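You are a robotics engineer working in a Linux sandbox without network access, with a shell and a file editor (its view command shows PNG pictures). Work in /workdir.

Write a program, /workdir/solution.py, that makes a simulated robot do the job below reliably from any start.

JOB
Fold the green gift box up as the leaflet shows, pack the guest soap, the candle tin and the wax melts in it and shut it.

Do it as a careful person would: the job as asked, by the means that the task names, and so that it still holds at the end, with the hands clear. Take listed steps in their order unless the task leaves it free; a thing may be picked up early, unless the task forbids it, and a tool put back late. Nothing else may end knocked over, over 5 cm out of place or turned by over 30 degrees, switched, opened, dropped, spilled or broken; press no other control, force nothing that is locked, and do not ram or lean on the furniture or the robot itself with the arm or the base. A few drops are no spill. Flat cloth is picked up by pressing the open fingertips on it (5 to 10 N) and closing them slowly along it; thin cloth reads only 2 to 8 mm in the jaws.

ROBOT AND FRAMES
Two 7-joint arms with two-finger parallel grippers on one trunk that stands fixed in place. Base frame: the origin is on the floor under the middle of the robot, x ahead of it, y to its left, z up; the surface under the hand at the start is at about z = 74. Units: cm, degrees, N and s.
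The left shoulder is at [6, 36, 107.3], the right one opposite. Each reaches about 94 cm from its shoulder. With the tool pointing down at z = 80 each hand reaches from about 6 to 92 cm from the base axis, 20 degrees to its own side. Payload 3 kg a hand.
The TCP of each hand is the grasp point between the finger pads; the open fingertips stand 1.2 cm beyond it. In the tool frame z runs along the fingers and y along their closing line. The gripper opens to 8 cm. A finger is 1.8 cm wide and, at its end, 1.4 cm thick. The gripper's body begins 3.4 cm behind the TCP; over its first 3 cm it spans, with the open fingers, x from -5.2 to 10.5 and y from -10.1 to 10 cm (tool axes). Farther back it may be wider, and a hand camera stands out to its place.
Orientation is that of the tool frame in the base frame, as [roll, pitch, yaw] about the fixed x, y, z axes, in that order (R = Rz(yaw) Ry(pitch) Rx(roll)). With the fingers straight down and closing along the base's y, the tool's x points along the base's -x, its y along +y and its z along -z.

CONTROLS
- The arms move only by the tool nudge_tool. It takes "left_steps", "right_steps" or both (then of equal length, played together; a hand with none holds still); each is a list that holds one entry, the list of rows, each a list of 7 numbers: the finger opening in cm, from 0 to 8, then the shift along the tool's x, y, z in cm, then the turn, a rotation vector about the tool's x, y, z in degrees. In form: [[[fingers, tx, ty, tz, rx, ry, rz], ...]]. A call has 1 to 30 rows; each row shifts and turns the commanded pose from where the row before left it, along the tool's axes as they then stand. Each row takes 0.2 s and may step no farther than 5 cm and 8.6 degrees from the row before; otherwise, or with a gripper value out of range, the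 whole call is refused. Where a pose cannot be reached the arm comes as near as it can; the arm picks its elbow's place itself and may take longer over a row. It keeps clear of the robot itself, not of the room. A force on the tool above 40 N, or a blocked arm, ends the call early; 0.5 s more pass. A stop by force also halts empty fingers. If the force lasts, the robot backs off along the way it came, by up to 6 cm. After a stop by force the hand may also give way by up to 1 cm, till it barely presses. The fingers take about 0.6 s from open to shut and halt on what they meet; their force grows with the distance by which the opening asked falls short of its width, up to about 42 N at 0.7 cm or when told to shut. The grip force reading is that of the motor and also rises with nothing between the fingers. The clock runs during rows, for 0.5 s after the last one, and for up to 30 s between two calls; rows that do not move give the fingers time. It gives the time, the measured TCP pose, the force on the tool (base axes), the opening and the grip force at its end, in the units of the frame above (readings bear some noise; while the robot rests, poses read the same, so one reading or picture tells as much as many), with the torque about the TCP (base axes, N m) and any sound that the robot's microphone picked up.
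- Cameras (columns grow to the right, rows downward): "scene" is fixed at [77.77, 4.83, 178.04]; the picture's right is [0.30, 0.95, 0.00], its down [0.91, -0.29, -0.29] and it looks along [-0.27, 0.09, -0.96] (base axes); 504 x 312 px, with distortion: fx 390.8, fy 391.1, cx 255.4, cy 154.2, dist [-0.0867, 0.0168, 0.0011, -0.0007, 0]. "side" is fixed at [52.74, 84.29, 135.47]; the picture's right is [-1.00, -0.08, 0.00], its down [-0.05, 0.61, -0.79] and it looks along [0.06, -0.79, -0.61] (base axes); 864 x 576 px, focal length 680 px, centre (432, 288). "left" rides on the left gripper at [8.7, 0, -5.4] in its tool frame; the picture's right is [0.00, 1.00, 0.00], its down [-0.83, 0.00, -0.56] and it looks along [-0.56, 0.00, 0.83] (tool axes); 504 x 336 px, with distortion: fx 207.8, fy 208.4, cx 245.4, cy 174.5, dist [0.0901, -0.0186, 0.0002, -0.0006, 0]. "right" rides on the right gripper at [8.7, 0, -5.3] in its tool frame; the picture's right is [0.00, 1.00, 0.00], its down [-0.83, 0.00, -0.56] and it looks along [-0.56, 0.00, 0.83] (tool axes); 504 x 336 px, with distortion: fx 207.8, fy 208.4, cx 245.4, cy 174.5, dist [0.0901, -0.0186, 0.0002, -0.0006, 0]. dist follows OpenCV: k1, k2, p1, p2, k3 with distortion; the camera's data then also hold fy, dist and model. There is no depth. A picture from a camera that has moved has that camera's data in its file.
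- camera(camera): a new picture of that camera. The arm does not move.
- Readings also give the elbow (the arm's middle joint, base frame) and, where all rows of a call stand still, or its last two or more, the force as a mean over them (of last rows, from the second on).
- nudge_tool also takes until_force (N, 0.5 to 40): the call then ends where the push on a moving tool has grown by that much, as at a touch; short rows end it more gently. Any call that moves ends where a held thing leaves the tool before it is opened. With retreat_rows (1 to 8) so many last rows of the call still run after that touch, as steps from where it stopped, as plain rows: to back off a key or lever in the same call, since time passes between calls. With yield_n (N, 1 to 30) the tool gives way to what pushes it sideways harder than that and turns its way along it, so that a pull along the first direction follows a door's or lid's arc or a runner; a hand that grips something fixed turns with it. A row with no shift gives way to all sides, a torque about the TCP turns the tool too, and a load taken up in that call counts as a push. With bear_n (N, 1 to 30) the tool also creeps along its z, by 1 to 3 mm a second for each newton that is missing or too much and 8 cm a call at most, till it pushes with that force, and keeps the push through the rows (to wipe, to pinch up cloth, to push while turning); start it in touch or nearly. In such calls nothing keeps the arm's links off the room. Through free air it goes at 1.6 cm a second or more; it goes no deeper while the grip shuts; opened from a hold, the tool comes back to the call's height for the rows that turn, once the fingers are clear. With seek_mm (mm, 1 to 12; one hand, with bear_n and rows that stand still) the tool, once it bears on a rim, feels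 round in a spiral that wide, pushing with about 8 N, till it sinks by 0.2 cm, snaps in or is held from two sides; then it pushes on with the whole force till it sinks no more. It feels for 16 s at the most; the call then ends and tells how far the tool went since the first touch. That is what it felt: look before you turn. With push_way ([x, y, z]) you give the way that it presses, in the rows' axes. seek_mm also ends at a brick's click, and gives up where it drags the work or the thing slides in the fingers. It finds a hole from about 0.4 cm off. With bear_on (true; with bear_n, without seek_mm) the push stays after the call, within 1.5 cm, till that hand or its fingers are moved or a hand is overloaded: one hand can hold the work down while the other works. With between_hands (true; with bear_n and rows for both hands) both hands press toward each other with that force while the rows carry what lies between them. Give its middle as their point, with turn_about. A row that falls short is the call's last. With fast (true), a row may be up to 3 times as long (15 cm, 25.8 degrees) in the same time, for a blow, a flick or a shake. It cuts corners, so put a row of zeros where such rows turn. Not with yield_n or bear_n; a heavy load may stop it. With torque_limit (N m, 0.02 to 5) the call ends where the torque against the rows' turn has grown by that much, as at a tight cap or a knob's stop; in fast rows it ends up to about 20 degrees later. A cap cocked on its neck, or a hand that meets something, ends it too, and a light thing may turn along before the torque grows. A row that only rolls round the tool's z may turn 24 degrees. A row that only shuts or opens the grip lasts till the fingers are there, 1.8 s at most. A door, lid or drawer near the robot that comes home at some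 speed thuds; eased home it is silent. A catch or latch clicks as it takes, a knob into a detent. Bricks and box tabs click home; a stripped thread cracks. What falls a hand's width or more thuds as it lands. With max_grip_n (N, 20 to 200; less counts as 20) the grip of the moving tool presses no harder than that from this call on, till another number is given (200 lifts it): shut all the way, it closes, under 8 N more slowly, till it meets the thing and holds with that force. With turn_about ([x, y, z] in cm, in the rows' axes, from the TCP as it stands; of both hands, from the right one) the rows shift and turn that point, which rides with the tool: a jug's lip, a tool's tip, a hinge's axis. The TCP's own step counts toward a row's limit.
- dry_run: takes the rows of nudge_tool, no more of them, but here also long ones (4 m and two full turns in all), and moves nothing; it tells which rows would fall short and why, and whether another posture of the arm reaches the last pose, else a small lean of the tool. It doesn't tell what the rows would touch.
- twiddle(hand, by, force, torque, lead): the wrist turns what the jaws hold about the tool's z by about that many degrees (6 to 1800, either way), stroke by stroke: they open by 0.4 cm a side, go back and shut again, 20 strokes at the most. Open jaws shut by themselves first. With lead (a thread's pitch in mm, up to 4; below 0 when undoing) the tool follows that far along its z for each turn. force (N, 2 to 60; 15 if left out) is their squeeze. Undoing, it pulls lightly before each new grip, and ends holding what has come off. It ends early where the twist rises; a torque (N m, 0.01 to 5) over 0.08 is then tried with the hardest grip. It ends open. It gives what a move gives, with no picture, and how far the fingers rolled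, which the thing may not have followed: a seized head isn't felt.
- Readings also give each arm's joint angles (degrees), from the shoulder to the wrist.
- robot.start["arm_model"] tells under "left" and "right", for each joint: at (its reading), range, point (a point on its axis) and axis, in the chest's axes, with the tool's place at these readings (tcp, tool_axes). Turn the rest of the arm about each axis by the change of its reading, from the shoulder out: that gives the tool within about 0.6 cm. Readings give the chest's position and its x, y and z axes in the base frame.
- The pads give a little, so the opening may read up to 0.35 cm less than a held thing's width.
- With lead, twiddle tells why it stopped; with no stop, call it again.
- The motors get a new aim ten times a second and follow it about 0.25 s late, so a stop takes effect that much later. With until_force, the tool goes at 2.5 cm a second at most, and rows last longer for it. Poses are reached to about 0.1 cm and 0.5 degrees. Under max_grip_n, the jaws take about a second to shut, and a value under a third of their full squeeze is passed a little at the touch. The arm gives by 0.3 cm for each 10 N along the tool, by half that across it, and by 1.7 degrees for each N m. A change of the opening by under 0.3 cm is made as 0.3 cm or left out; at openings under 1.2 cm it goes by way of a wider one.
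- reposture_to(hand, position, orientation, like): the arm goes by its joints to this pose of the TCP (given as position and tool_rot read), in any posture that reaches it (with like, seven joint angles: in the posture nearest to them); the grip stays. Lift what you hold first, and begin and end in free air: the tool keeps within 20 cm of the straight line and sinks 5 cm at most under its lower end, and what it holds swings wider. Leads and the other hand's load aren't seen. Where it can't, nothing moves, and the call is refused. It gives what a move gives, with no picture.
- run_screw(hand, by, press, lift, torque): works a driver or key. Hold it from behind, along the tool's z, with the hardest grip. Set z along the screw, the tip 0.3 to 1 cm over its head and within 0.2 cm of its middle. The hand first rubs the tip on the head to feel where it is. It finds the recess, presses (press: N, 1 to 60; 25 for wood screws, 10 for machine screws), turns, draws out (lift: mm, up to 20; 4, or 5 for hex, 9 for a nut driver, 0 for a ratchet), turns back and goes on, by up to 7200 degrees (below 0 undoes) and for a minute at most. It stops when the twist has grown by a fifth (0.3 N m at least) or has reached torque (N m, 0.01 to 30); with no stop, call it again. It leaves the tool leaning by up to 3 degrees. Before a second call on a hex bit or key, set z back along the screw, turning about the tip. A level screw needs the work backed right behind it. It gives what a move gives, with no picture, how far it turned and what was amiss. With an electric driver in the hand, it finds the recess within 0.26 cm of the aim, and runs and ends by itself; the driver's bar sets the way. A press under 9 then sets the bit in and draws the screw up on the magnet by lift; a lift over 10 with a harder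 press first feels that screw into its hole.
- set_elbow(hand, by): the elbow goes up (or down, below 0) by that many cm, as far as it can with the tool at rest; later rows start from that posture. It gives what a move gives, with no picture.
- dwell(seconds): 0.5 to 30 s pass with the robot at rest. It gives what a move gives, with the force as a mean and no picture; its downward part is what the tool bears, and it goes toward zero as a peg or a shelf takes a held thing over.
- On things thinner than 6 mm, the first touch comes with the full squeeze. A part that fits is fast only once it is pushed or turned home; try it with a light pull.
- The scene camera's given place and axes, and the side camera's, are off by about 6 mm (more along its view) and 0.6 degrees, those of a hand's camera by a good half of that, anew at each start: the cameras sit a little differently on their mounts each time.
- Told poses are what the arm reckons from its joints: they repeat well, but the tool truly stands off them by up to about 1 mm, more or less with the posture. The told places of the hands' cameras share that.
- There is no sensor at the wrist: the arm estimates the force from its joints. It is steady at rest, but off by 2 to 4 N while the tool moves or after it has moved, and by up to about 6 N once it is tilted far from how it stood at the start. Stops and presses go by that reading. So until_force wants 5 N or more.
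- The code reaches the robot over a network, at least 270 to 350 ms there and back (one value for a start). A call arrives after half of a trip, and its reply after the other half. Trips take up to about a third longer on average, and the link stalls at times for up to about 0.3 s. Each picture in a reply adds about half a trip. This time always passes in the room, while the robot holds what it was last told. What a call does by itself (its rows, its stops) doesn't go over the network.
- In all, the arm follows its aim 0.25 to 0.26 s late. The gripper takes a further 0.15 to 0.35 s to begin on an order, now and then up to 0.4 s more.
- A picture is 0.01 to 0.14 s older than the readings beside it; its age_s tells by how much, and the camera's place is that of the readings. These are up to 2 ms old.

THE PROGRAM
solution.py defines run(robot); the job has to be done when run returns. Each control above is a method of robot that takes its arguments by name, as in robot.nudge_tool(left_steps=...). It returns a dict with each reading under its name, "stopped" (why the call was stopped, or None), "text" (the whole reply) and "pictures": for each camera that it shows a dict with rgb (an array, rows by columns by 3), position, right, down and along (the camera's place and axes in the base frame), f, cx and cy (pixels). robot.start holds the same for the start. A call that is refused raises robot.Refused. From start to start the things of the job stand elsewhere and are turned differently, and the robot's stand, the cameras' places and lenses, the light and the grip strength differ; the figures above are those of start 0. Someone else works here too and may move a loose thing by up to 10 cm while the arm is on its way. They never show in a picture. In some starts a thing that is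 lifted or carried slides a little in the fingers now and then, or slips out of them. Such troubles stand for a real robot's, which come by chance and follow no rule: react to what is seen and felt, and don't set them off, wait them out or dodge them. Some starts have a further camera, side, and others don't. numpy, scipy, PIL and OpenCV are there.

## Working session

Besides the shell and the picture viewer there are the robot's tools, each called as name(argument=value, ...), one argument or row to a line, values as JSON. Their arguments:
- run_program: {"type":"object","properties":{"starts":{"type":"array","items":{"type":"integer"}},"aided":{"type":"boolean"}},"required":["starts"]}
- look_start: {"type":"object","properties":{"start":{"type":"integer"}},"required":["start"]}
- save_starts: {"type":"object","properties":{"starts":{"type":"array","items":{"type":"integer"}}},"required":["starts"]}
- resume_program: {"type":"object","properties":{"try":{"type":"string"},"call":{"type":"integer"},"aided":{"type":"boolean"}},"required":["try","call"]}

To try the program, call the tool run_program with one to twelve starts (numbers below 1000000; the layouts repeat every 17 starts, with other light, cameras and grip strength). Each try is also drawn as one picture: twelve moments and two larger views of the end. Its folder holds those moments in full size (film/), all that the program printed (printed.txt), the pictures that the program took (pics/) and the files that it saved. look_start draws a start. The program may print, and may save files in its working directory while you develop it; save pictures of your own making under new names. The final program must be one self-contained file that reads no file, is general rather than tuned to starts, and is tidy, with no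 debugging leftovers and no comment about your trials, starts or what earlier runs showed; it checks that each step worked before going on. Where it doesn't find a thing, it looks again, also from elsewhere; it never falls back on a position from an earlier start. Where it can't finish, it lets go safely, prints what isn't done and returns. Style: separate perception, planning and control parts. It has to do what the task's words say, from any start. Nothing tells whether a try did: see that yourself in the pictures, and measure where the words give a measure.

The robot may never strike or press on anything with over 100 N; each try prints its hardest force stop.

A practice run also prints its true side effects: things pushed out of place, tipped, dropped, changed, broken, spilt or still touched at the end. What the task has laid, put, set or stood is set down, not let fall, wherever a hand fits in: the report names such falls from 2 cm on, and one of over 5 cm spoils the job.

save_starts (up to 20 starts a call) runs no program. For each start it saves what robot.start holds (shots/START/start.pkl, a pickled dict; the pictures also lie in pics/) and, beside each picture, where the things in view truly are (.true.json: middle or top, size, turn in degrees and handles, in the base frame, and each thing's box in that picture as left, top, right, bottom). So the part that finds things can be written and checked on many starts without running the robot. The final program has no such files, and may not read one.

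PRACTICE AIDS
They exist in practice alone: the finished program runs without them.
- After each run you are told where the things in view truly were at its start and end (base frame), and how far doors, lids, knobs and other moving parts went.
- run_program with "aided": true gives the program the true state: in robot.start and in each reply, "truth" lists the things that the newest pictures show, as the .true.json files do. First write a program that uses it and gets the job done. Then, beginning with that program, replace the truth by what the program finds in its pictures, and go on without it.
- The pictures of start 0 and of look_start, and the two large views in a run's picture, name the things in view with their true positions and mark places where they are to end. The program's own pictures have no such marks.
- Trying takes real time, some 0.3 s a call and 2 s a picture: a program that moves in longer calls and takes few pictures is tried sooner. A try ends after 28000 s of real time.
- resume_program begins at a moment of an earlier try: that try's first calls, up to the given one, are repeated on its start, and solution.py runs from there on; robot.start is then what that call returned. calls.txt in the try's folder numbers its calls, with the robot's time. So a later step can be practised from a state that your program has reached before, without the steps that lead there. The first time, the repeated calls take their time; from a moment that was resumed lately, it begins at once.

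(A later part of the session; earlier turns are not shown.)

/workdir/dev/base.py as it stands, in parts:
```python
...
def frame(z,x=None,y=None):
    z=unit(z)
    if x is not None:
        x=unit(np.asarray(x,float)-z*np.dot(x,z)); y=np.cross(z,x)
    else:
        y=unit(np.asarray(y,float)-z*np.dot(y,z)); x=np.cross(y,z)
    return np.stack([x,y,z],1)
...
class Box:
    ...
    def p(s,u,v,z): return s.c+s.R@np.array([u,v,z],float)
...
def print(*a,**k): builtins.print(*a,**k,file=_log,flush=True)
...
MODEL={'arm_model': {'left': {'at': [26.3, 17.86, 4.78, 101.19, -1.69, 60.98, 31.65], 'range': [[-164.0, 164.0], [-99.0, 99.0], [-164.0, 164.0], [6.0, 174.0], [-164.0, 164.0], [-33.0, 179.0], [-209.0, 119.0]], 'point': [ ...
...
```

```bash
mkdir -p /workdir/src && cd /workdir && cat > src/0_head.py <<'E'
"""Fold the green gift box, pack the soap, the tin and the wax melts in it and shut it.

Lengths are in cm, angles in degrees, forces in N. The box's frame has its origin on the table under
the middle of the floor panel, u across the blank (away from the robot), v toward the lid, z up.
"""
import math
import re
from collections import namedtuple

import cv2
import numpy as np
from scipy.spatial.transform import Rotation

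# ---------------------------------------------------------------------------------------------
# Geometry
# ---------------------------------------------------------------------------------------------

U, V, UP = np.eye(3)
DOWN = -UP
HANDS = {'left': 1, 'right': -1}  # the side of the box, along v, on which each hand works
TIP = 1.2                         # fingertips beyond the TCP
HALF_FINGER = 0.9                 # half a finger's width
OPEN = 8.0

Pose = namedtuple('Pose', 'p R grip')


def sin(deg):
    return math.sin(math.radians(deg))


def cos(deg):
    return math.cos(math.radians(deg))


def unit(v):
    v = np.asarray(v, float)
    return v / np.linalg.norm(v)


def turn(axis, deg):
    return Rotation.from_rotvec(unit(axis) * math.radians(deg)).as_matrix()


def tool_axes(z, x):
    """Orientation with the fingers along z and the camera toward x."""
    z = unit(z)
    x = unit(np.asarray(x, float) - z * np.dot(x, z))
    return np.stack([x, np.cross(z, x), z], axis=1)


def lengthwise(lean=0.0):
    """Jaws closing along v, camera toward the robot, fingers leaning toward +v."""
    return tool_axes([0, sin(lean), -cos(lean)], -U)


def crosswise(hand, lean=0.0):
    """Jaws closing along u, wrist and camera leaning out to the hand's own side."""
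    side = HANDS[hand]
    return tool_axes([0, -side * sin(lean), -cos(lean)], side * V)


def shifted(pose, by):
    return pose._replace(p=pose.p + by)


class Frame:
    """A level frame on the table."""

    def __init__(self, x, y, z, yaw):
        self.origin = np.array([x, y, z], float)
        self.yaw = float(yaw)
        self.R = turn(UP, yaw)

    def point(self, local):
        return self.origin + np.asarray(local, float) @ self.R.T

    def way(self, local):
        return np.asarray(local, float) @ self.R.T

    def local(self, point):
        return (np.asarray(point, float) - self.origin) @ self.R

    def pose(self, at, axes, grip, tool_point=(0, 0, TIP)):
        """The pose that puts a point of the tool at a point of this frame."""
        R = self.R @ axes
        return Pose(self.point(at) - R @ np.asarray(tool_point, float), R, grip)


# The blank, as hinge lines and panel widths.
CARD = 0.3
SIDE_HINGE, END_HINGE, WALL = 8.15, 8.65, 5.0
EAR_HINGE = 8.33
WALL_TOP, INNER_WALL = 0.66, 4.79
LID, FLAP = 16.31, 4.14
FLAP_HINGE = END_HINGE + WALL + LID
WING_HINGE, WING, WING_MIDDLE = 7.71, 4.19, 23.3
E
cat > src/4_arms.py <<'E'


# ---------------------------------------------------------------------------------------------
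# Control: the arms
# ---------------------------------------------------------------------------------------------

class Setback(Exception):
    """A step did not go as planned; the job looks again and repeats it."""


class Linkage:
    """One arm's joints, to tell how far it gives under a load."""

    STIFFNESS = np.array([1550, 1550, 1550, 1550, 500, 300, 50.0])  # N m / rad

    def __init__(self, start, hand):
        model = start['arm_model'][hand]
        chest, axes = np.array(start['chest position']), np.array(start['chest axes'])
        self.zero = np.array(model['at'])
        self.points = np.array(model['point']) @ axes + chest
        self.axes = np.array([unit(a) for a in np.array(model['axis']) @ axes])
        self.tcp = np.array(model['tcp']) @ axes + chest

    def give(self, joints, wrench):
        """Shift (cm) and turn (rad) of the TCP under a force and a torque (N m)."""
        R, t, points, axes = np.eye(3), np.zeros(3), [], []
        for point, axis, angle in zip(self.points, self.axes, np.array(joints) - self.zero):
            points.append(R @ point + t)
            axes.append(R @ axis)
            joint = turn(axis, angle)
            t = t + R @ (point - joint @ point)
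            R = R @ joint
        jacobian = np.vstack([np.cross(axes, R @ self.tcp + t - points).T / 100, np.transpose(axes)])
        motion = jacobian @ (jacobian.T @ wrench / self.STIFFNESS)
        return 100 * motion[:3], motion[3:]


class Arms:
    """Moves both hands through poses of the base frame and keeps their latest readings."""

    MAX_ROWS = 30

    def __init__(self, robot):
        self.robot = robot
        self.readings = robot.start
        self.linkage = {hand: Linkage(robot.start, hand) for hand in HANDS}
        self.aim = {hand: self.pose(hand) for hand in HANDS}
        self.clicks = 0

    def pose(self, hand):
        R = Rotation.from_euler('xyz', self.readings[hand + '_tool_rot'], degrees=True).as_matrix()
        return Pose(np.array(self.readings[hand + '_position']), R, min(OPEN, max(0.0, self.width(hand))))

    def where(self, hand, tool_point=(0, 0, TIP)):
        pose = self.pose(hand)
        return pose.p + pose.R @ np.asarray(tool_point, float)

    def force(self, hand):
        return np.array(self.readings[hand + '_contact_force'])

    def width(self, hand):
        return self.readings[hand + '_grip_width']

    def squeeze(self, hand):
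        return self.readings[hand + '_grip_force']

    def loaded(self, hand, pose, loads):
        """The aim that brings the tool to a pose while it bears the loads, as (tool point, force)."""
        wrench = sum(np.r_[force, np.cross(pose.R @ np.asarray(point) / 100, force)] for point, force in loads)
        shift, twist = self.linkage[hand].give(self.readings[hand + '_joint angles'], wrench)
        return Pose(pose.p - shift, Rotation.from_rotvec(-twist).as_matrix() @ pose.R, pose.grip)

    def move(self, ways, step=4.0, swing=7.5, **options):
        """Take each hand through its poses, at most step cm and swing degrees a row."""
        paths = {hand: self._path(self.aim[hand], way, step, swing) for hand, way in ways.items()}
        rows = max(len(path) for path in paths.values())
        paths = {hand: path + path[-1:] * (rows - len(path)) for hand, path in paths.items()}
        for first in range(0, rows, self.MAX_ROWS):
            stop = self._nudge({hand: path[first:first + self.MAX_ROWS] for hand, path in paths.items()}, options)
            if not stop:
                continue
            if 'left the tool' in stop:
                row = first + int(re.search(r'row (\d+)', stop).group(1)) - 1
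                return self.move({hand: path[min(row, rows - 1):] for hand, path in paths.items()}, **options)
            if 'until_force' in options and 'as was asked' in stop:
                return True
            raise Setback(stop)
        return False

    def settle(self):
        """Bring hands that stand off their aim onto it."""
        ways = {}
        for hand, aim in self.aim.items():
            pose = self.pose(hand)
            off = Rotation.from_matrix(pose.R @ aim.R.T).magnitude()
            if np.linalg.norm(pose.p - aim.p) > 0.15 and np.linalg.norm(self.force(hand)) < 5 or off > 0.012 and np.linalg.norm(self.force(hand)) < 5:
                ways[hand] = [aim]
                self._adopt(hand)
        if ways:
            self.move(ways)

    def reach(self, ways, **options):
        self.move(ways, **options)
        self.settle()

    def lift(self, by, *hands):
        self.move({hand: [shifted(self.aim[hand], by * UP)] for hand in hands})

    def grip(self, hand, opening, **options):
        self.move({hand: [self.aim[hand]._replace(grip=opening)] * 4}, **options)

    def bear(self, hand, force, grip=None, keep=False):
        """Press straight down with a force; with keep, go on pressing while the other hand works."""
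        aim = self.aim[hand] if grip is None else self.aim[hand]._replace(grip=grip)
        options = {'bear_on': True} if keep else {}
        self.move({hand: [aim] * 6}, bear_n=force, push_way=(aim.R.T @ DOWN).tolist(), **options)

    def touch(self, hand, depth=2.5):
        """Go down until the fingers meet something; tells whether they did."""
        return self.move({hand: [shifted(self.aim[hand], depth * DOWN)]}, step=0.25, until_force=5)

    def picture(self, camera):
        return self.robot.camera(camera=camera)['pictures'][camera]

    def _adopt(self, hand):
        self.aim[hand] = self.pose(hand)._replace(grip=self.aim[hand].grip)

    @staticmethod
    def _path(start, way, step, swing):
        path = []
        for goal in way:
            twist = Rotation.from_matrix(start.R.T @ goal.R).as_rotvec()
            rows = max(1, math.ceil(np.linalg.norm(goal.p - start.p) / step),
                       math.ceil(math.degrees(np.linalg.norm(twist)) / swing))
            for part in np.arange(1, rows + 1) / rows:
                R = start.R @ Rotation.from_rotvec(twist * part).as_matrix()
                path.append(Pose(start.p + (goal.p - start.p) * part, R, goal.grip))
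            start = goal
        return path

    def _nudge(self, paths, options):
        steps = {}
        for hand, path in paths.items():
            rows = []
            for pose in path:
                last = self.aim[hand]
                twist = Rotation.from_matrix(last.R.T @ pose.R).as_rotvec(degrees=True)
                rows.append([float(pose.grip), *(last.R.T @ (pose.p - last.p)).tolist(), *twist.tolist()])
                self.aim[hand] = pose
            steps[hand + '_steps'] = [rows]
        self.readings = self.robot.nudge_tool(**steps, **options)
        self.clicks += str(self.readings.get('heard', '')).count('click')
        stop = self.readings['stopped']
        if stop or 'bear_n' in options:
            for hand in paths:
                self._adopt(hand)
        return stop
E
cat > src/5_skills.py <<'E'


# ---------------------------------------------------------------------------------------------
# Control: folding
# ---------------------------------------------------------------------------------------------

class Flap:
    """A panel on the rim of the blank, with the hand that folds it by its outer finger."""

    def __init__(self, arms, box, hand, hinge, outward, camera, width, lean=0.0, gain=1.0):
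        self.arms, self.hand, self.width, self.lean, self.gain = arms, hand, width, lean, gain
        self.hinge = box.point([*hinge, 0])
        self.outward, self.camera = box.way(outward), box.way(camera)
        self.outer = np.sign(np.cross(DOWN, self.camera) @ self.outward)
        self.corner = HALF_FINGER if lean else 0.0
        self.straddle = width + 1.2

    def pad(self, grip):
        """The lower edge of the outer finger's pad, in the tool frame."""
        return np.array([self.corner, self.outer * grip / 2, TIP])

    def pose(self, out, up, roll=0.0, grip=OPEN, inward=0.0, down=0.0, hold=0.0):
        """The aim for the pad's edge, measured from the hinge, as it pushes inward and down and
        the inner finger holds the blank down."""
        R = turn(np.cross(self.outward, UP), roll) @ tool_axes(
            DOWN * cos(self.lean) - self.camera * sin(self.lean), self.camera)
        pad = self.pad(grip)
        inner = [self.corner, -self.outer * (grip / 2 + 1.15), TIP]
        finger_give = inward / 60 if grip < OPEN else 0.0
        at = self.hinge + self.outward * (out - finger_give) + UP * up
        loads = [(pad, self.outward * inward + UP * down), (inner, UP * hold)]
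        return self.arms.loaded(self.hand, Pose(at - R @ pad, R, grip), loads)

    def thrust(self, angle):
        """The force that the hand bears along the panel."""
        angle *= self.gain
        return self.arms.force(self.hand) @ (self.outward * cos(angle) + UP * sin(angle))

    def scooped(self, angle, thrust):
        """The pad wedged against the panel's cut edge, carrying it up by friction."""
        angle *= self.gain
        slant = angle - math.degrees(math.asin(min(1.9 * angle, 25) / self.width / thrust))
        up = 0.18 + self.width * sin(angle) - CARD / 2 * cos(angle)
        roll = math.degrees(math.asin((up - 0.33) / 9.15))
        out = self.width * cos(angle) + CARD / 2 * sin(angle)
        return self.pose(out, up, roll, OPEN, thrust * cos(slant), thrust * sin(slant), 5)

    def bent(self, angle, pushing=True, clear=0.0):
        """The pad pushing the panel, once it stands off the table, to an angle."""
        moment = np.interp(angle, [20, 60, 138, 143], [24, 18, 18, 55]) if pushing else 0.0
        if angle <= 90:
            out = self.width * cos(angle) + CARD / 2 * sin(angle) + clear
            up = CARD / 2 + self.width * sin(angle) - CARD / 2 * cos(angle) - 0.9
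            roll = np.interp(angle, [25, 70], [-3, 0])
            return self.pose(out, up, roll, self.straddle, moment / self.width / sin(angle), 2 * pushing)
        reach = self.width - 0.9
        out = reach * cos(angle) + CARD / 2 * sin(angle)
        up = CARD / 2 + reach * sin(angle) - CARD / 2 * cos(angle)
        return self.pose(out, up, 0, self.straddle, moment / reach * sin(angle), -moment / reach * cos(angle))


def facing_flaps(arms, box, hinge, width, middle):
    """Two panels across the blank from each other, one for each hand."""
    return [Flap(arms, box, hand, (side * hinge, middle + 2.3 * side), side * U, side * V, width, lean=24)
            for hand, side in HANDS.items()]


def scoop(arms, flaps, thrust):
    """Break the creases of two opposite panels that lie flat, by squeezing their cut edges."""

    def both(way, **options):
        arms.move({flap.hand: way(flap) for flap in flaps}, **options)

    both(lambda f: [f.pose(f.width + 0.85, 9, -4), f.pose(f.width + 0.85, 3, -4)])
    arms.settle()
    both(lambda f: [f.pose(f.width + 0.85, 0.8, -4)], step=1)
    both(lambda f: [f.pose(f.width + 0.85, -0.1, -4, down=3)], step=0.3)
    for flap in flaps:
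        flap.hinge[2] += np.clip(arms.where(flap.hand, flap.pad(OPEN))[2] - 0.05 - flap.hinge[2], -0.2, 0.3)
    log('table', [f.hinge[2] for f in flaps])  #D
    both(lambda f: [f.pose(f.width + 0.85, 0.03, -4, down=4), f.pose(f.width, 0.03, -4, down=4),
                    f.pose(f.width, 0.03, -4, inward=8, down=4)], step=0.3)
    both(lambda f: [f.pose(f.width, 0.03, -1.7, OPEN, 8, 3, 3), f.pose(f.width, 0.03, -1.7, OPEN, thrust, 2, 6)],
         step=0.3, swing=1)
    asked = thrust + np.clip(thrust - np.mean([f.thrust(0) for f in flaps]), -4, 8)
    both(lambda f: [f.pose(f.width, 0.03, -1.7, OPEN, asked, 2, 6)])
    log('squeezed %.1f' % asked)  #D
    for start in (0, 11, 22, 33):
        both(lambda f: [f.scooped(angle, asked) for angle in np.linspace(start, start + 11, 6)[1:]])
        felt = np.mean([f.thrust(start + 11) for f in flaps])
        log('scoop %d %.1f %.1f' % (start + 11, asked, felt))  #D
        asked = np.clip(asked + 0.7 * (thrust - felt - start / 10), thrust - 8, thrust + 9)
    both(lambda f: [f.pose(f.width + 0.85, f.width * sin(44 * f.gain), 12), f.pose(f.width + 0.85, 8)], step=0.8)
    log('scooped')  #D


def straddle(arms, flaps):
    """Put each hand's outer finger against the cut edge of its scooped panel."""
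    arms.reach({f.hand: [f.pose(f.width + 1, up, 0, f.straddle) for up in (9, 3)] for f in flaps})
    arms.move({f.hand: [f.bent(18, False, clear=1), f.bent(18, False)] for f in flaps}, step=0.7)


def bend(arms, flap, angle):
    """Fold a straddled panel over to an angle, and come back with it."""
    arms.move({flap.hand: [flap.bent(a) for a in [*np.arange(18, angle - 2, 5), angle]]}, step=1)
    log('bent')  #D
    if angle > 140:
        wanted = flap.bent(angle, pushing=False)
        short = np.clip(arms.pose(flap.hand).p[2] - wanted.p[2], 0, 0.4)
        arms.move({flap.hand: [shifted(arms.aim[flap.hand], 1.3 * short * DOWN)] * 2}, step=0.2)
        log('short %.2f' % short)  #D
    arms.move({flap.hand: [flap.bent(a, False) for a in [*np.arange(angle, 92, -8), 90]]}, step=1)


def bend_pair(arms, flaps, angle):
    """Fold two opposite scooped panels in turn; the idle hand keeps the blank from sliding."""
    first, second = flaps
    straddle(arms, flaps)
    bend(arms, first, angle)
    arms.move({first.hand: [first.pose(CARD / 2, first.width - 3.6, 0, first.straddle)]}, step=0.7)
    log('stop')  #D
    bend(arms, second, angle)
    arms.move({f.hand: [f.pose(3, f.width - 1.5, 0, f.straddle), f.pose(3, 10, 0, f.straddle)] for f in flaps}, step=1)
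    log('released')  #D


def hold_down(arms, box, hand, v, force):
    """Pin the blank to the table with the open fingers."""
    arms.reach({hand: [box.pose((0, v, z), lengthwise(), OPEN) for z in (10, 2.3)]})
    if not arms.touch(hand, 3):
        raise Setback('the %s hand did not meet the blank' % hand)
    arms.bear(hand, force, keep=True)


def fold_ear(arms, box, hand, side):
    """Swing an ear round into the box and squeeze it against its side wall."""
    end, wide = HANDS[hand], 6.5

    def pad(inward, beyond, grip=wide, z=3.5):
        at = (side * (SIDE_HINGE - inward + grip / 2), end * (EAR_HINGE + beyond), z + 0.34)
        return box.pose(at, crosswise(hand, 22), grip, (-HALF_FINGER, 0, TIP))

    def swung(angle, reach=4.4):
        lag = np.interp(angle, [60, 110], [1.3, 0])
        return pad(reach * sin(angle) - CARD / 2 * cos(angle) - lag, reach * cos(angle) + CARD / 2 * sin(angle))

    arms.reach({hand: [pad(-4.6, 4.2, z=9), pad(-4.6, 4.2, z=6.2)]})
    arms.move({hand: [pad(-4.6, 4.2)] + [swung(a) for a in range(10, 121, 10)] + [pad(3.3, -4)]}, step=1)
    arms.move({hand: [pad(1.05, -4, 1.2)] * 4}, step=0.4)
    log('ear squeezed')  #D
    arms.move({hand: [pad(3.6, -4)] * 3 + [swung(a) for a in (120, 100, 80, 65)]}, step=1)
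    arms.lift(6, hand)


def raise_front(arms, box):
    """With the floor pinned, lift the front panels by their scooped end to crease the front wall."""

    def outer_pad(v, z, lean):
        return box.pose((0, v, z), lengthwise(lean), 6.0, (0, -3, TIP))

    hold_down(arms, box, 'left', 9, 20)
    arms.reach({'right': [outer_pad(-20, 9, 14), outer_pad(-20, 2.5, 14)]})
    arms.move({'right': [outer_pad(*w) for w in (
        (-20, 0.6, 14), (-18.3, 0.6, 14), (-17.3, 1.4, 18), (-16, 2.8, 22), (-14.5, 4.3, 22),
        (-13, 5.5, 22), (-11, 6.8, 22), (-8.7, 7.5, 22))]}, step=0.5)
    log('front up')  #D
    arms.move({'right': [outer_pad(-15, 7.5, 22), outer_pad(-18, 12, 12)]}, step=1)
    arms.lift(10, 'left')


def press_back_ears(arms, box):
    """Pin the box by the tops of its back ears, which also draws both sides upright."""

    def tips(z, grip):
        return box.pose((0, 8.6, z), crosswise('left', 12), grip)

    arms.reach({'left': [tips(11, OPEN), tips(6.8, OPEN)]})
    arms.move({'left': [tips(5.5, OPEN), tips(5.2, 7.5), tips(4.9, 7.0)]}, step=0.3)
    arms.bear('left', 15, keep=True)
    log('ears pressed')  #D
    arms.bear('left', 15, grip=6.5, keep=True)
    log('ears pressed')  #D


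def front_jaws(box, z, grip, v=-8.3):
    """The right hand's jaws astride the finished front wall."""
    return box.pose((0, v, z), lengthwise(), grip)


def roll_front(arms, box):
    """Push the front wall up and roll the inner wall over the ears and down behind it."""

    def inner_pad(v, z, lean, grip=5.3):
        return box.pose((0, v, z), lengthwise(lean), grip, (0, grip / 2, TIP))

    arms.reach({'right': [inner_pad(-17, 12, 12), inner_pad(-17.5, 7.2, 12)]})
    arms.move({'right': [inner_pad(v, z, 12) for v, z in ((-10, 7.5), (-8, 7.6), (-6.6, 7.2), (-6.2, 6.3))]}, step=0.6)
    log('over')  #D
    way = ((-6.5, 5.7, 8, 4), (-6.6, 5, 4, 2.8), (-6.6, 4.3, 0, 2.3), (-6.3, 3.9, 0, 2.6), (-5.4, 3, 0, 3.5),
           (-5.6, 1.8, 0, 3.3), (-6.4, 1.4, 0, 2.4), (-7.2, 1.4, 0, 1.6))
    for w in way:
        arms.move({'right': [inner_pad(*w)] * 2}, step=0.4)
        log(str(w))  #D


def click_tabs(arms, box):
    """Bear on the front wall while the jaws sweep the tabs along the floor into their slots."""
    before = arms.clicks
    for force in (24, 30, 30):
        for grip in (1.6, 0.5, 1.3):
            arms.bear('right', force, grip)
            log('tabs %d %.1f' % (force, grip))  #D
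            if arms.clicks - before >= 2:
                return True
    return False


def pinch_front(arms, box):
    """Hold the box by its front wall."""
    arms.reach({'right': [front_jaws(box, 2.6, 3.0)] * 2}, step=1)
    arms.move({'right': [front_jaws(box, 1.3, 3.0)] + [front_jaws(box, 1.3, 0.0)] * 4}, step=0.7)
    log('front pinched')  #D


def lid_flap(arms, box):
    return Flap(arms, box, 'left', (0, FLAP_HINGE), V, -U, FLAP)


def crease_flap(arms, box, angle):
    flap = lid_flap(arms, box)
    straddle(arms, [flap])
    bend(arms, flap, angle)
    arms.move({'left': [flap.pose(3.4, 2.4, 0, flap.straddle)]}, step=1)
    log('flap creased')  #D


def lift_lid(arms, box, fold):
    """Lift the lid by its flap, which rests at the angle fold, to crease the back wall."""

    def jaws(rise, grip, beyond=0.0):
        def way(angle):
            return np.array([0, cos(angle), sin(angle)])
        at = END_HINGE * V + CARD / 2 * UP + (WALL + LID) * way(rise) + (2.2 + beyond) * way(rise + fold)
        return box.pose(at, lengthwise(rise + fold - 90), grip)

    arms.reach({'left': [jaws(0, 4.0, 4), jaws(0, 4.0)]}, step=1)
    arms.grip('left', 0.0)
    log('flap pinched')  #D
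    arms.move({'left': [jaws(rise, 0.0) for rise in range(4, 61, 4)]}, step=1.5)
    log('lifted')  #D
    arms.move({'left': [jaws(rise, 0.0) for rise in range(56, 23, -4)]}, step=1.5)
    arms.move({'left': [jaws(24, 4.0)] * 3 + [jaws(24, 4.0, 7)]})
    log('lid let go')  #D


def behind_lid(box, v, z):
    return box.pose((0, v, z), crosswise('left', 32), OPEN, (-HALF_FINGER, 0, TIP))


def pushing_lid(box, rise):
    """The left fingertips behind the lid while it rises with the back wall."""
    reach = np.interp(rise, [30, 90], [20, 17.5])
    return behind_lid(box, END_HINGE + reach * cos(rise), CARD / 2 + reach * sin(rise))


def raise_back(arms, box):
    """Push the lid from behind until the back wall stands, and let it spring back."""
    arms.reach({'left': [behind_lid(box, 37, 20), behind_lid(box, 37, 5)]})
    arms.move({'left': [behind_lid(box, 28.5, 3.4)]}, step=1)
    arms.move({'left': [pushing_lid(box, rise) for rise in range(10, 101, 5)]}, step=1.5)
    log('back up')  #D
    arms.move({'left': [pushing_lid(box, rise) for rise in range(95, 29, -5)]}, step=2)
    log('back let go')  #D


def shut_lid(arms, box):
    """Swing the lid over with the left hand; the right holds the box, then tucks the flap in."""

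    def front(v, z, edge):
        return box.pose((0, v, z), crosswise('right', 38), OPEN, (edge * HALF_FINGER, 0, TIP))

    def on_lid(angle, reach):
        lean = np.interp(angle, [40, 85], [32, 0])
        off = CARD / 2 + HALF_FINGER * abs(sin(90 - lean - angle))
        at = (0, END_HINGE - reach * sin(angle) + off * cos(angle),
              CARD / 2 + WALL + reach * cos(angle) + off * sin(angle))
        return box.pose(at, crosswise('left', lean), OPEN)

    arms.reach({'right': [front(-14, 13, 1), front(-8.5, 8, 1)]})
    arms.move({'right': [front(-8.5, 6.3, 1)]}, step=0.7)
    if not arms.touch('right', 1.8):
        raise Setback('the right hand did not meet the front wall')
    arms.bear('right', 16, keep=True)
    arms.move({'left': [pushing_lid(box, rise) for rise in range(30, 91, 5)]}, step=1.5)
    arms.move({'left': [on_lid(angle, 12) for angle in range(5, 36, 5)]}, step=1)
    log('lid 35')  #D
    arms.move({'left': [on_lid(40, 11), on_lid(45, 10), on_lid(50, 9)]}, step=1)
    log('lid 50')  #D
    arms.move({'left': [on_lid(55, 8), on_lid(60, 7)]}, step=1)
    log('lid 60')  #D
    arms.reach({'right': [front(-8.8, 6.2, 1), front(-12.5, 7.4, -1)]}, step=0.7)
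    arms.move({'left': [on_lid(angle, 6.5) for angle in (64, 68, 72)]}, step=0.4)
    log('lid 72')  #D
    arms.move({'right': [front(-7.4, 7.3, -1)]}, step=0.4)
    log('tucked')  #D
    arms.move({'left': [on_lid(77, 6.5)], 'right': [front(-7.6, 6.9, -1)]}, step=0.2)
    log('lid 77')  #D
    arms.move({'right': [front(-12, 7.5, -1)]}, step=1)
    log('off')  #D
    arms.move({'left': [on_lid(angle, 6.5) for angle in (82, 86, 90)]}, step=0.3)
    log('lid 90')  #D
    arms.bear('left', 12)
    log('pressed')  #D
    arms.lift(3, 'left')
    arms.lift(12, 'left', 'right')
    log('shut')  #D


def drag(arms, box, goal):
    """Slide the flat blank along the table with the left fingertips."""
    grasp = (0, 6, 0)
    arms.reach({'left': [box.pose((0, 6, z), lengthwise(), OPEN) for z in (10, 2.3)]})
    if not arms.touch('left', 3):
        raise Setback('the left hand did not meet the blank')
    arms.bear('left', 16)
    start, slip = arms.aim['left'], 1.15
    shift = (goal.point(grasp) - box.point(grasp)) * [slip, slip, 0]
    end = Pose(start.p + shift, turn(UP, (goal.yaw - box.yaw) * slip) @ start.R, OPEN)
    arms.move({'left': [end]}, step=1.5, swing=3, bear_n=16)
    arms.lift(11, 'left')
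E
cat > src/dev_log.py <<'E'


import builtins, pickle
np.set_printoptions(precision=2, suppress=True, linewidth=200)
_f=open('log.txt','w'); TRUTH={}; DEV={'n':0,'arms':None}
def _note(r):
    t=r.get('truth')
    if t:
        for x in (t['things'] if isinstance(t,dict) else t): TRUTH[x['name'].replace('green gift box ','')]=dict(x,n=DEV['n'])
def true_box():
    b=TRUTH['green gift box']; return Frame(b['centre'][0],b['centre'][1],74,b['yaw'])
def say(*a): builtins.print(*a,file=_f,flush=True)
def log(tag,*more):
    a=DEV['arms']
    if 'green gift box' in TRUTH:
        B=true_box(); b=TRUTH['green gift box']
        an=' '.join(''.join(w[0] for w in k.split()).upper()+'=%.0f'%v['now'] for k,v in sorted(TRUTH.items()) if 'now' in v and abs(v['now'])>0.4 and v['n']==DEV['n'])
        tail=f"{an} {b['centre'][:2]} {b['yaw']} {b['tilt']}"
    else: B=DEV.get('box') or Frame(0,0,74,0); tail=''
    say(tag,*more,*[f"{h[0]}{B.local(a.where(h))} F{np.round(B.R.T@a.force(h))} g{a.width(h):.1f}" for h in HANDS],tail,'#%d'%DEV['n'])
class Spy:
    def __init__(s,robot):
        s._r=robot; s.start=dict(robot.start); s.Refused=robot.Refused
        if 'arm_model' not in s.start: s.start.update(MODEL)
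        _note(s.start)
    def __getattr__(s,name):
        def call(**k):
            r=getattr(s._r,name)(**k); DEV['n']+=1; _note(r)
            if r.get('stopped') and 'as was asked' not in r['stopped']: say('STOP',r['stopped'][:200],'#%d'%DEV['n'])
            if r.get('heard'): say('HEARD',r['heard'])
            return r
        return call
_init=Arms.__init__
def _i(s,robot): _init(s,robot); DEV['arms']=s
Arms.__init__=_i
E
grep '^MODEL' dev/base.py >> src/dev_log.py
cat > src/dev_run.py <<'E'
def park(arms,box,left=(0,24,16),right=(0,-22,16)):
    arms.move({h:[box.pose(at,box.R.T@arms.aim[h].R,OPEN)] for h,at in (('left',left),('right',right)) if at})
def run(robot):
    robot=Spy(robot); arms=Arms(robot); B=true_box
    try:
        goal=Frame(49,6,74,3)
        for _ in range(3):
            if np.linalg.norm(B().origin-goal.origin)<1.5 and abs(B().yaw-goal.yaw)<3: break
            drag(arms,B(),goal); log('dragged')
        b=B(); arms.move({'left':[b.pose((8,30,14),crosswise('left',24),8)],'right':[b.pose((-8,-5,20),crosswise('right',24),8),b.pose((-8,17,14),crosswise('right',24),8)]})
        wings=lambda:facing_flaps(arms,B(),WING_HINGE,WING,WING_MIDDLE)
        scoop(arms,wings(),24); bend_pair(arms,wings(),120)
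        sides=lambda:facing_flaps(arms,B(),SIDE_HINGE,WALL,-2)
        scoop(arms,sides(),22); bend_pair(arms,sides(),148)
        park(arms,B(),(0,22,14),(0,-14,14))
        hold_down(arms,B(),'right',-11,15)
        for s in (-1,1): fold_ear(arms,B(),'left',s); log('ear')
        arms.lift(10,'right'); park(arms,B(),None,(0,-22,14)); hold_down(arms,B(),'left',12.5,15)
        for s in (-1,1): fold_ear(arms,B(),'right',s); log('ear')
        park(arms,B(),None,(0,-25,14)); arms.lift(10,'left'); b=B()
        scoop(arms,[lid_flap(arms,b),Flap(arms,b,'right',(0,-14.1),-V,-U,5.0,gain=1.2)],24)
        raise_front(arms,B()); log('front'); press_back_ears(arms,B()); roll_front(arms,B())
        if not click_tabs(arms,B()): return
        arms.lift(8,'left'); pinch_front(arms,B()); crease_flap(arms,B(),120)
        lift_lid(arms,B(),62); raise_back(arms,B())
        arms.grip('right',4); arms.lift(9,'right'); park(arms,B(),None,(0,-20,16))
        shut_lid(arms,B()); robot.dwell(seconds=10); log('wait')
    except Setback as e: say('SETBACK',e); log('at')
E
cat > build.sh <<'E'
cat src/0_head.py src/4_arms.py src/5_skills.py src/dev_log.py src/${1:-dev_run}.py > solution.py; python3 -m py_compile solution.py
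E
sh build.sh; cat > last.sh <<'E'
d=$(ls -d runs/* | tail -${1:-1} | head -1); echo $d; sed -E 's/ (LBE|LFE|RBE|RFE)=(8[5-9]|9[0-5])//g; s/\. /,/g; s/  +/ /g; s/\[ /[/g; s/\.\]/]/g' $d/log.txt | cut -c1-230
E
```

```text
(no output)
```

run_program(
  starts=[6],
  aided=true,
)

```text
start 6: the program ran to its end; ended at 88 s after 41 calls; force stops 0; side effects: gift set is still touched; picture: runs/064_start6/film.png
truly, at the start (base frame, cm): green gift box middle [58.0, -5.0, 74.1], turned -2.0 degrees; guest soap middle [44.0, -22.3, 75.1], turned -26.0 degrees; green gift box inside top [58.0, -4.8, 74.3], turned -2.0 degrees; candle tin middle [64.4, -35.8, 75.1], turned -15.0 degrees; wax melts middle [46.7, -32.6, 75.0], turned 111.0 degrees; green gift box back wall middle [58.5, 6.2, 74.1], turned to -0.0 degrees (shut 90.0, open 0.0); green gift box right back ear middle [69.1, 5.7, 74.1], turned to 0.0 degrees (shut 90.0, open 0.0); green gift box right side middle [68.7, -5.4, 74.1], turned to -0.0 degrees (shut 90.0, open 0.0); green gift box lid middle [58.9, 16.8, 74.1], turned to 0.0 degrees (shut 90.0, open 0.0); green gift box left back ear middle [47.8, 6.6, 74.1], turned to 0.0 degrees (shut 90.0, open 0.0); green gift box right lid wing middle [68.6, 16.7, 74.1], turned to 0.0 degrees (shut 90.0, open 0.0); green gift box left side middle [47.4, -4.5, 74.1], turned to -0.0 degrees (shut 90.0, open 0.0); green gift box left lid wing middle [49.3, 17.6, 74.1], turned to 0.0 degrees (shut 90.0, open 0.0); green gift box front wall middle [57.5, -16.2, 74.1], turned to -0.0 degrees (shut 90.0, open 0.0); gift box leaflet middle [89.5, 11.9, 87.3], turned -103.0 degrees; green gift box right front ear middle [68.2, -16.7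, 74.1], turned to -0.0 degrees (shut 90.0, open 0.0)
truly, at the end (base frame, cm): green gift box middle [49.5, 5.2, 74.1], turned 5.0 degrees; guest soap middle [44.0, -22.3, 75.1], turned -25.0 degrees; green gift box inside top [49.4, 5.4, 74.3], turned 5.0 degrees; candle tin middle [64.4, -35.8, 75.1], turned -15.0 degrees; wax melts middle [46.7, -32.6, 75.0], turned 111.0 degrees; green gift box right side middle [60.1, 6.2, 74.4], turned to 6.8 degrees (shut 90.0, open 0.0); green gift box left side middle [38.9, 4.3, 74.6], turned to 9.4 degrees (shut 90.0, open 0.0); green gift box left front ear middle [39.9, -6.9, 74.6], turned to 0.1 degrees (shut 90.0, open 0.0); green gift box front wall middle [50.5, -5.9, 74.2], turned to 0.0 degrees (shut 90.0, open 0.0); green gift box right back ear middle [59.0, 17.3, 74.4], turned to 0.0 degrees (shut 90.0, open 0.0); green gift box right front ear middle [61.1, -5.0, 74.4], turned to 0.1 degrees (shut 90.0, open 0.0); green gift box wall top middle [50.7, -8.7, 74.2], turned to 0.0 degrees (shut 90.0, open 0.0); green gift box back wall middle [48.4, 16.4, 74.1], turned to 0.0 degrees (shut 90.0, open 0.0); green gift box inner wall middle [51.0, -11.5, 74.2], turned to 0.0 degrees (shut 90.0, open 0.0); green gift box left back ear middle [37.9, 15.3, 74.6], turned to 0.0 degrees (shut 90.0, open 0.0); green gift box right lid wing middle [56.1, 28.1, 75.8], turned to 59.2 degrees (shut 90.0, open 0.0)
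truly, parts that move: green gift box back wall turns from 90 (shut) to 0 (open) degrees: -0 at the start, -0.1 to 0.1 on the way, 0 at the end; green gift box right back ear turns from 90 (shut) to 0 (open) degrees: 0 at the start, 0 to 0 on the way, 0 at the end; green gift box right side turns from 90 (shut) to 0 (open) degrees: -0 at the start, -0 to 18.5 on the way, 6.8 at the end; green gift box lid turns from 90 (shut) to 0 (open) degrees: 0 at the start, 0 to 0.1 on the way, 0.1 at the end; green gift box left back ear turns from 90 (shut) to 0 (open) degrees: 0 at the start, 0 to 0.1 on the way, 0 at the end; green gift box right lid wing turns from 90 (shut) to 0 (open) degrees: 0 at the start, 0 to 116.8 on the way, 59.2 at the end; green gift box left side turns from 90 (shut) to 0 (open) degrees: -0 at the start, -0 to 23.5 on the way, 9.4 at the end; green gift box left lid wing turns from 90 (shut) to 0 (open) degrees: 0 at the start, 0 to 117.7 on the way, 60 at the end
```

```bash
cd /workdir && sh last.sh
```

```text
runs/064_start6
dragged l[-2.05 9.42 10.46] F[-1, 0, 0] g8.0 r[-1.71 -53.97 25.29] F[1, 1,-1] g8.0 [49.6, 4.3] 1.0 0 #5
dragged l[-0.16 6.8 10.67] F[-1, 1,-0] g8.0 r[-2.11 -55.15 25.3 ] F[1, 1,-1] g8.0 [49.0, 5.5] 2.0 0 #11
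table [np.float64(74.08538291453989), np.float64(74.02129148871096)] l[8.68 24.83 0.73] F[-5,-2, 8] g7.9 r[-8.82 21.73 0.69] F[-0,-1, 5] g8.0 [49.0, 5.5] 2.0 0 #16
squeezed 26.4 l[7.7 24.83 0.59] F[21, 2,10] g8.0 r[-7.95 21.64 0.58] F[-26, -0, 4] g8.0 [49.5, 5.4] 3.0 0 #19
scoop 11 26.4 23.3 l[7.92 24.83 0.92] F[24, 3, 4] g8.0 r[-7.61 21.76 1.03] F[-23, -0, -1] g8.0 LLW=11 RLW=9 [49.7, 5.4] 4.0 0 #20
scoop 22 26.9 25.4 l[7.71 24.84 1.37] F[26, 3, 8] g8.0 r[-7.34 21.75 1.51] F[-25, -2, 3] g8.0 LLW=23 RLW=20 [49.7, 5.4] 4.0 0 #21
scoop 33 25.1 22.6 l[7.32 24.83 1.86] F[22, 3,10] g8.0 r[-7.03 21.72 1.84] F[-21, -3, 8] g8.0 LLW=33 RLW=33 [49.7, 5.4] 4.0 0 #22
scoop 44 24.6 20.7 l[6.91 24.84 2.21] F[18, 3,13] g8.0 r[-6.53 21.73 2.26] F[-18, -1, 11] g8.0 LLW=46 RLW=44 [49.7, 5.4] 4.0 0 #23
scooped l[8.85 24.78 8.47] F[-1,-0, 1] g8.0 r[-8.66 22.32 8.41] F[1, 1,-0] g8.0 LLW=19 RLW=18 [49.7, 5.3] 4.0 0 #24
bent l[3.7 24.87 3.45] F[4,1,4] g5.5 r[-8.87 21.94 0.95] F[-4, 1, 1] g5.5 LLW=20 LS=1 RLW=117 [49.3, 5.2] 4.0 0 #27
stop l[5.29 24.87 0.97] F[1,0,1] g5.4 r[-8.99 21.79 0.93] F[-2, 1,-0] g5.4 LLW=20 LS=1 RLW=86 [49.6, 5.3] 4.0 0 #29
bent l[5.09 24.97 1.02] F[3, 0,-0] g5.5 r[-3.59 21.79 3.43] F[-5, 1, 1] g5.5 LLW=118 LS=1 RLW=90 RS=0 [50.3, 5.2] 5.0 0 #30
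released l[8.35 24.75 10.3 ] F[-1,-1, 0] g5.4 r[-7.6 21.9 10.32] F[1, 2,-2] g5.4 LLW=60 LS=1 RLW=59 RS=0 [49.7, 5.3] 5.0 0 #32
table [np.float64(74.06752152146176), np.float64(74.05545005412444)] l[9.99 -0.43 0.73] F[-2, 0, 8] g8.0 r[-10.13 -3.57 0.73] F[0,1,8] g8.0 LS=1 RLW=59 RS=0 [49.7, 5.3] 5.0 0 #35
squeezed 23.7 l[9.14 -0.2 0.58] F[21, 3,13] g8.0 r[-9.01 -3.77 0.58] F[-21, -2, -1] g8.0 LS=1 RLW=59 [49.6, 5.2] 5.0 0 #38
scoop 11 23.7 21.2 l[9.01 -0.28 0.92] F[21, 2, 7] g8.0 r[-8.99 -3.84 1.16] F[-21, -2, -1] g8.0 LS=12 RLW=59 RS=8 [49.6, 5.3] 5.0 0 #39
scoop 22 24.3 23.4 l[8.83 -0.28 1.4 ] F[24, 3, 8] g8.0 r[-8.66 -3.85 1.69] F[-22, -2, 3] g8.0 LS=24 RLW=59 RS=18 [49.5, 5.3] 5.0 0 #40
STOP stopped in row 5 (left hand): the arm was blocked (hand on something outside); the commanded pose is now the measured one #41
SETBACK stopped in row 5 (left hand): the arm was blocked (hand on something outside); the commanded pose is now the measured one
at l[8.65 -0.13 1.76] F[0,-1, 4] g8.0 r[-8.39 -3.72 2.02] F[2, 1,-1] g8.0 LS=9 RLW=59 RS=7 [49.5, 5.2] 5.0 0 #41
```

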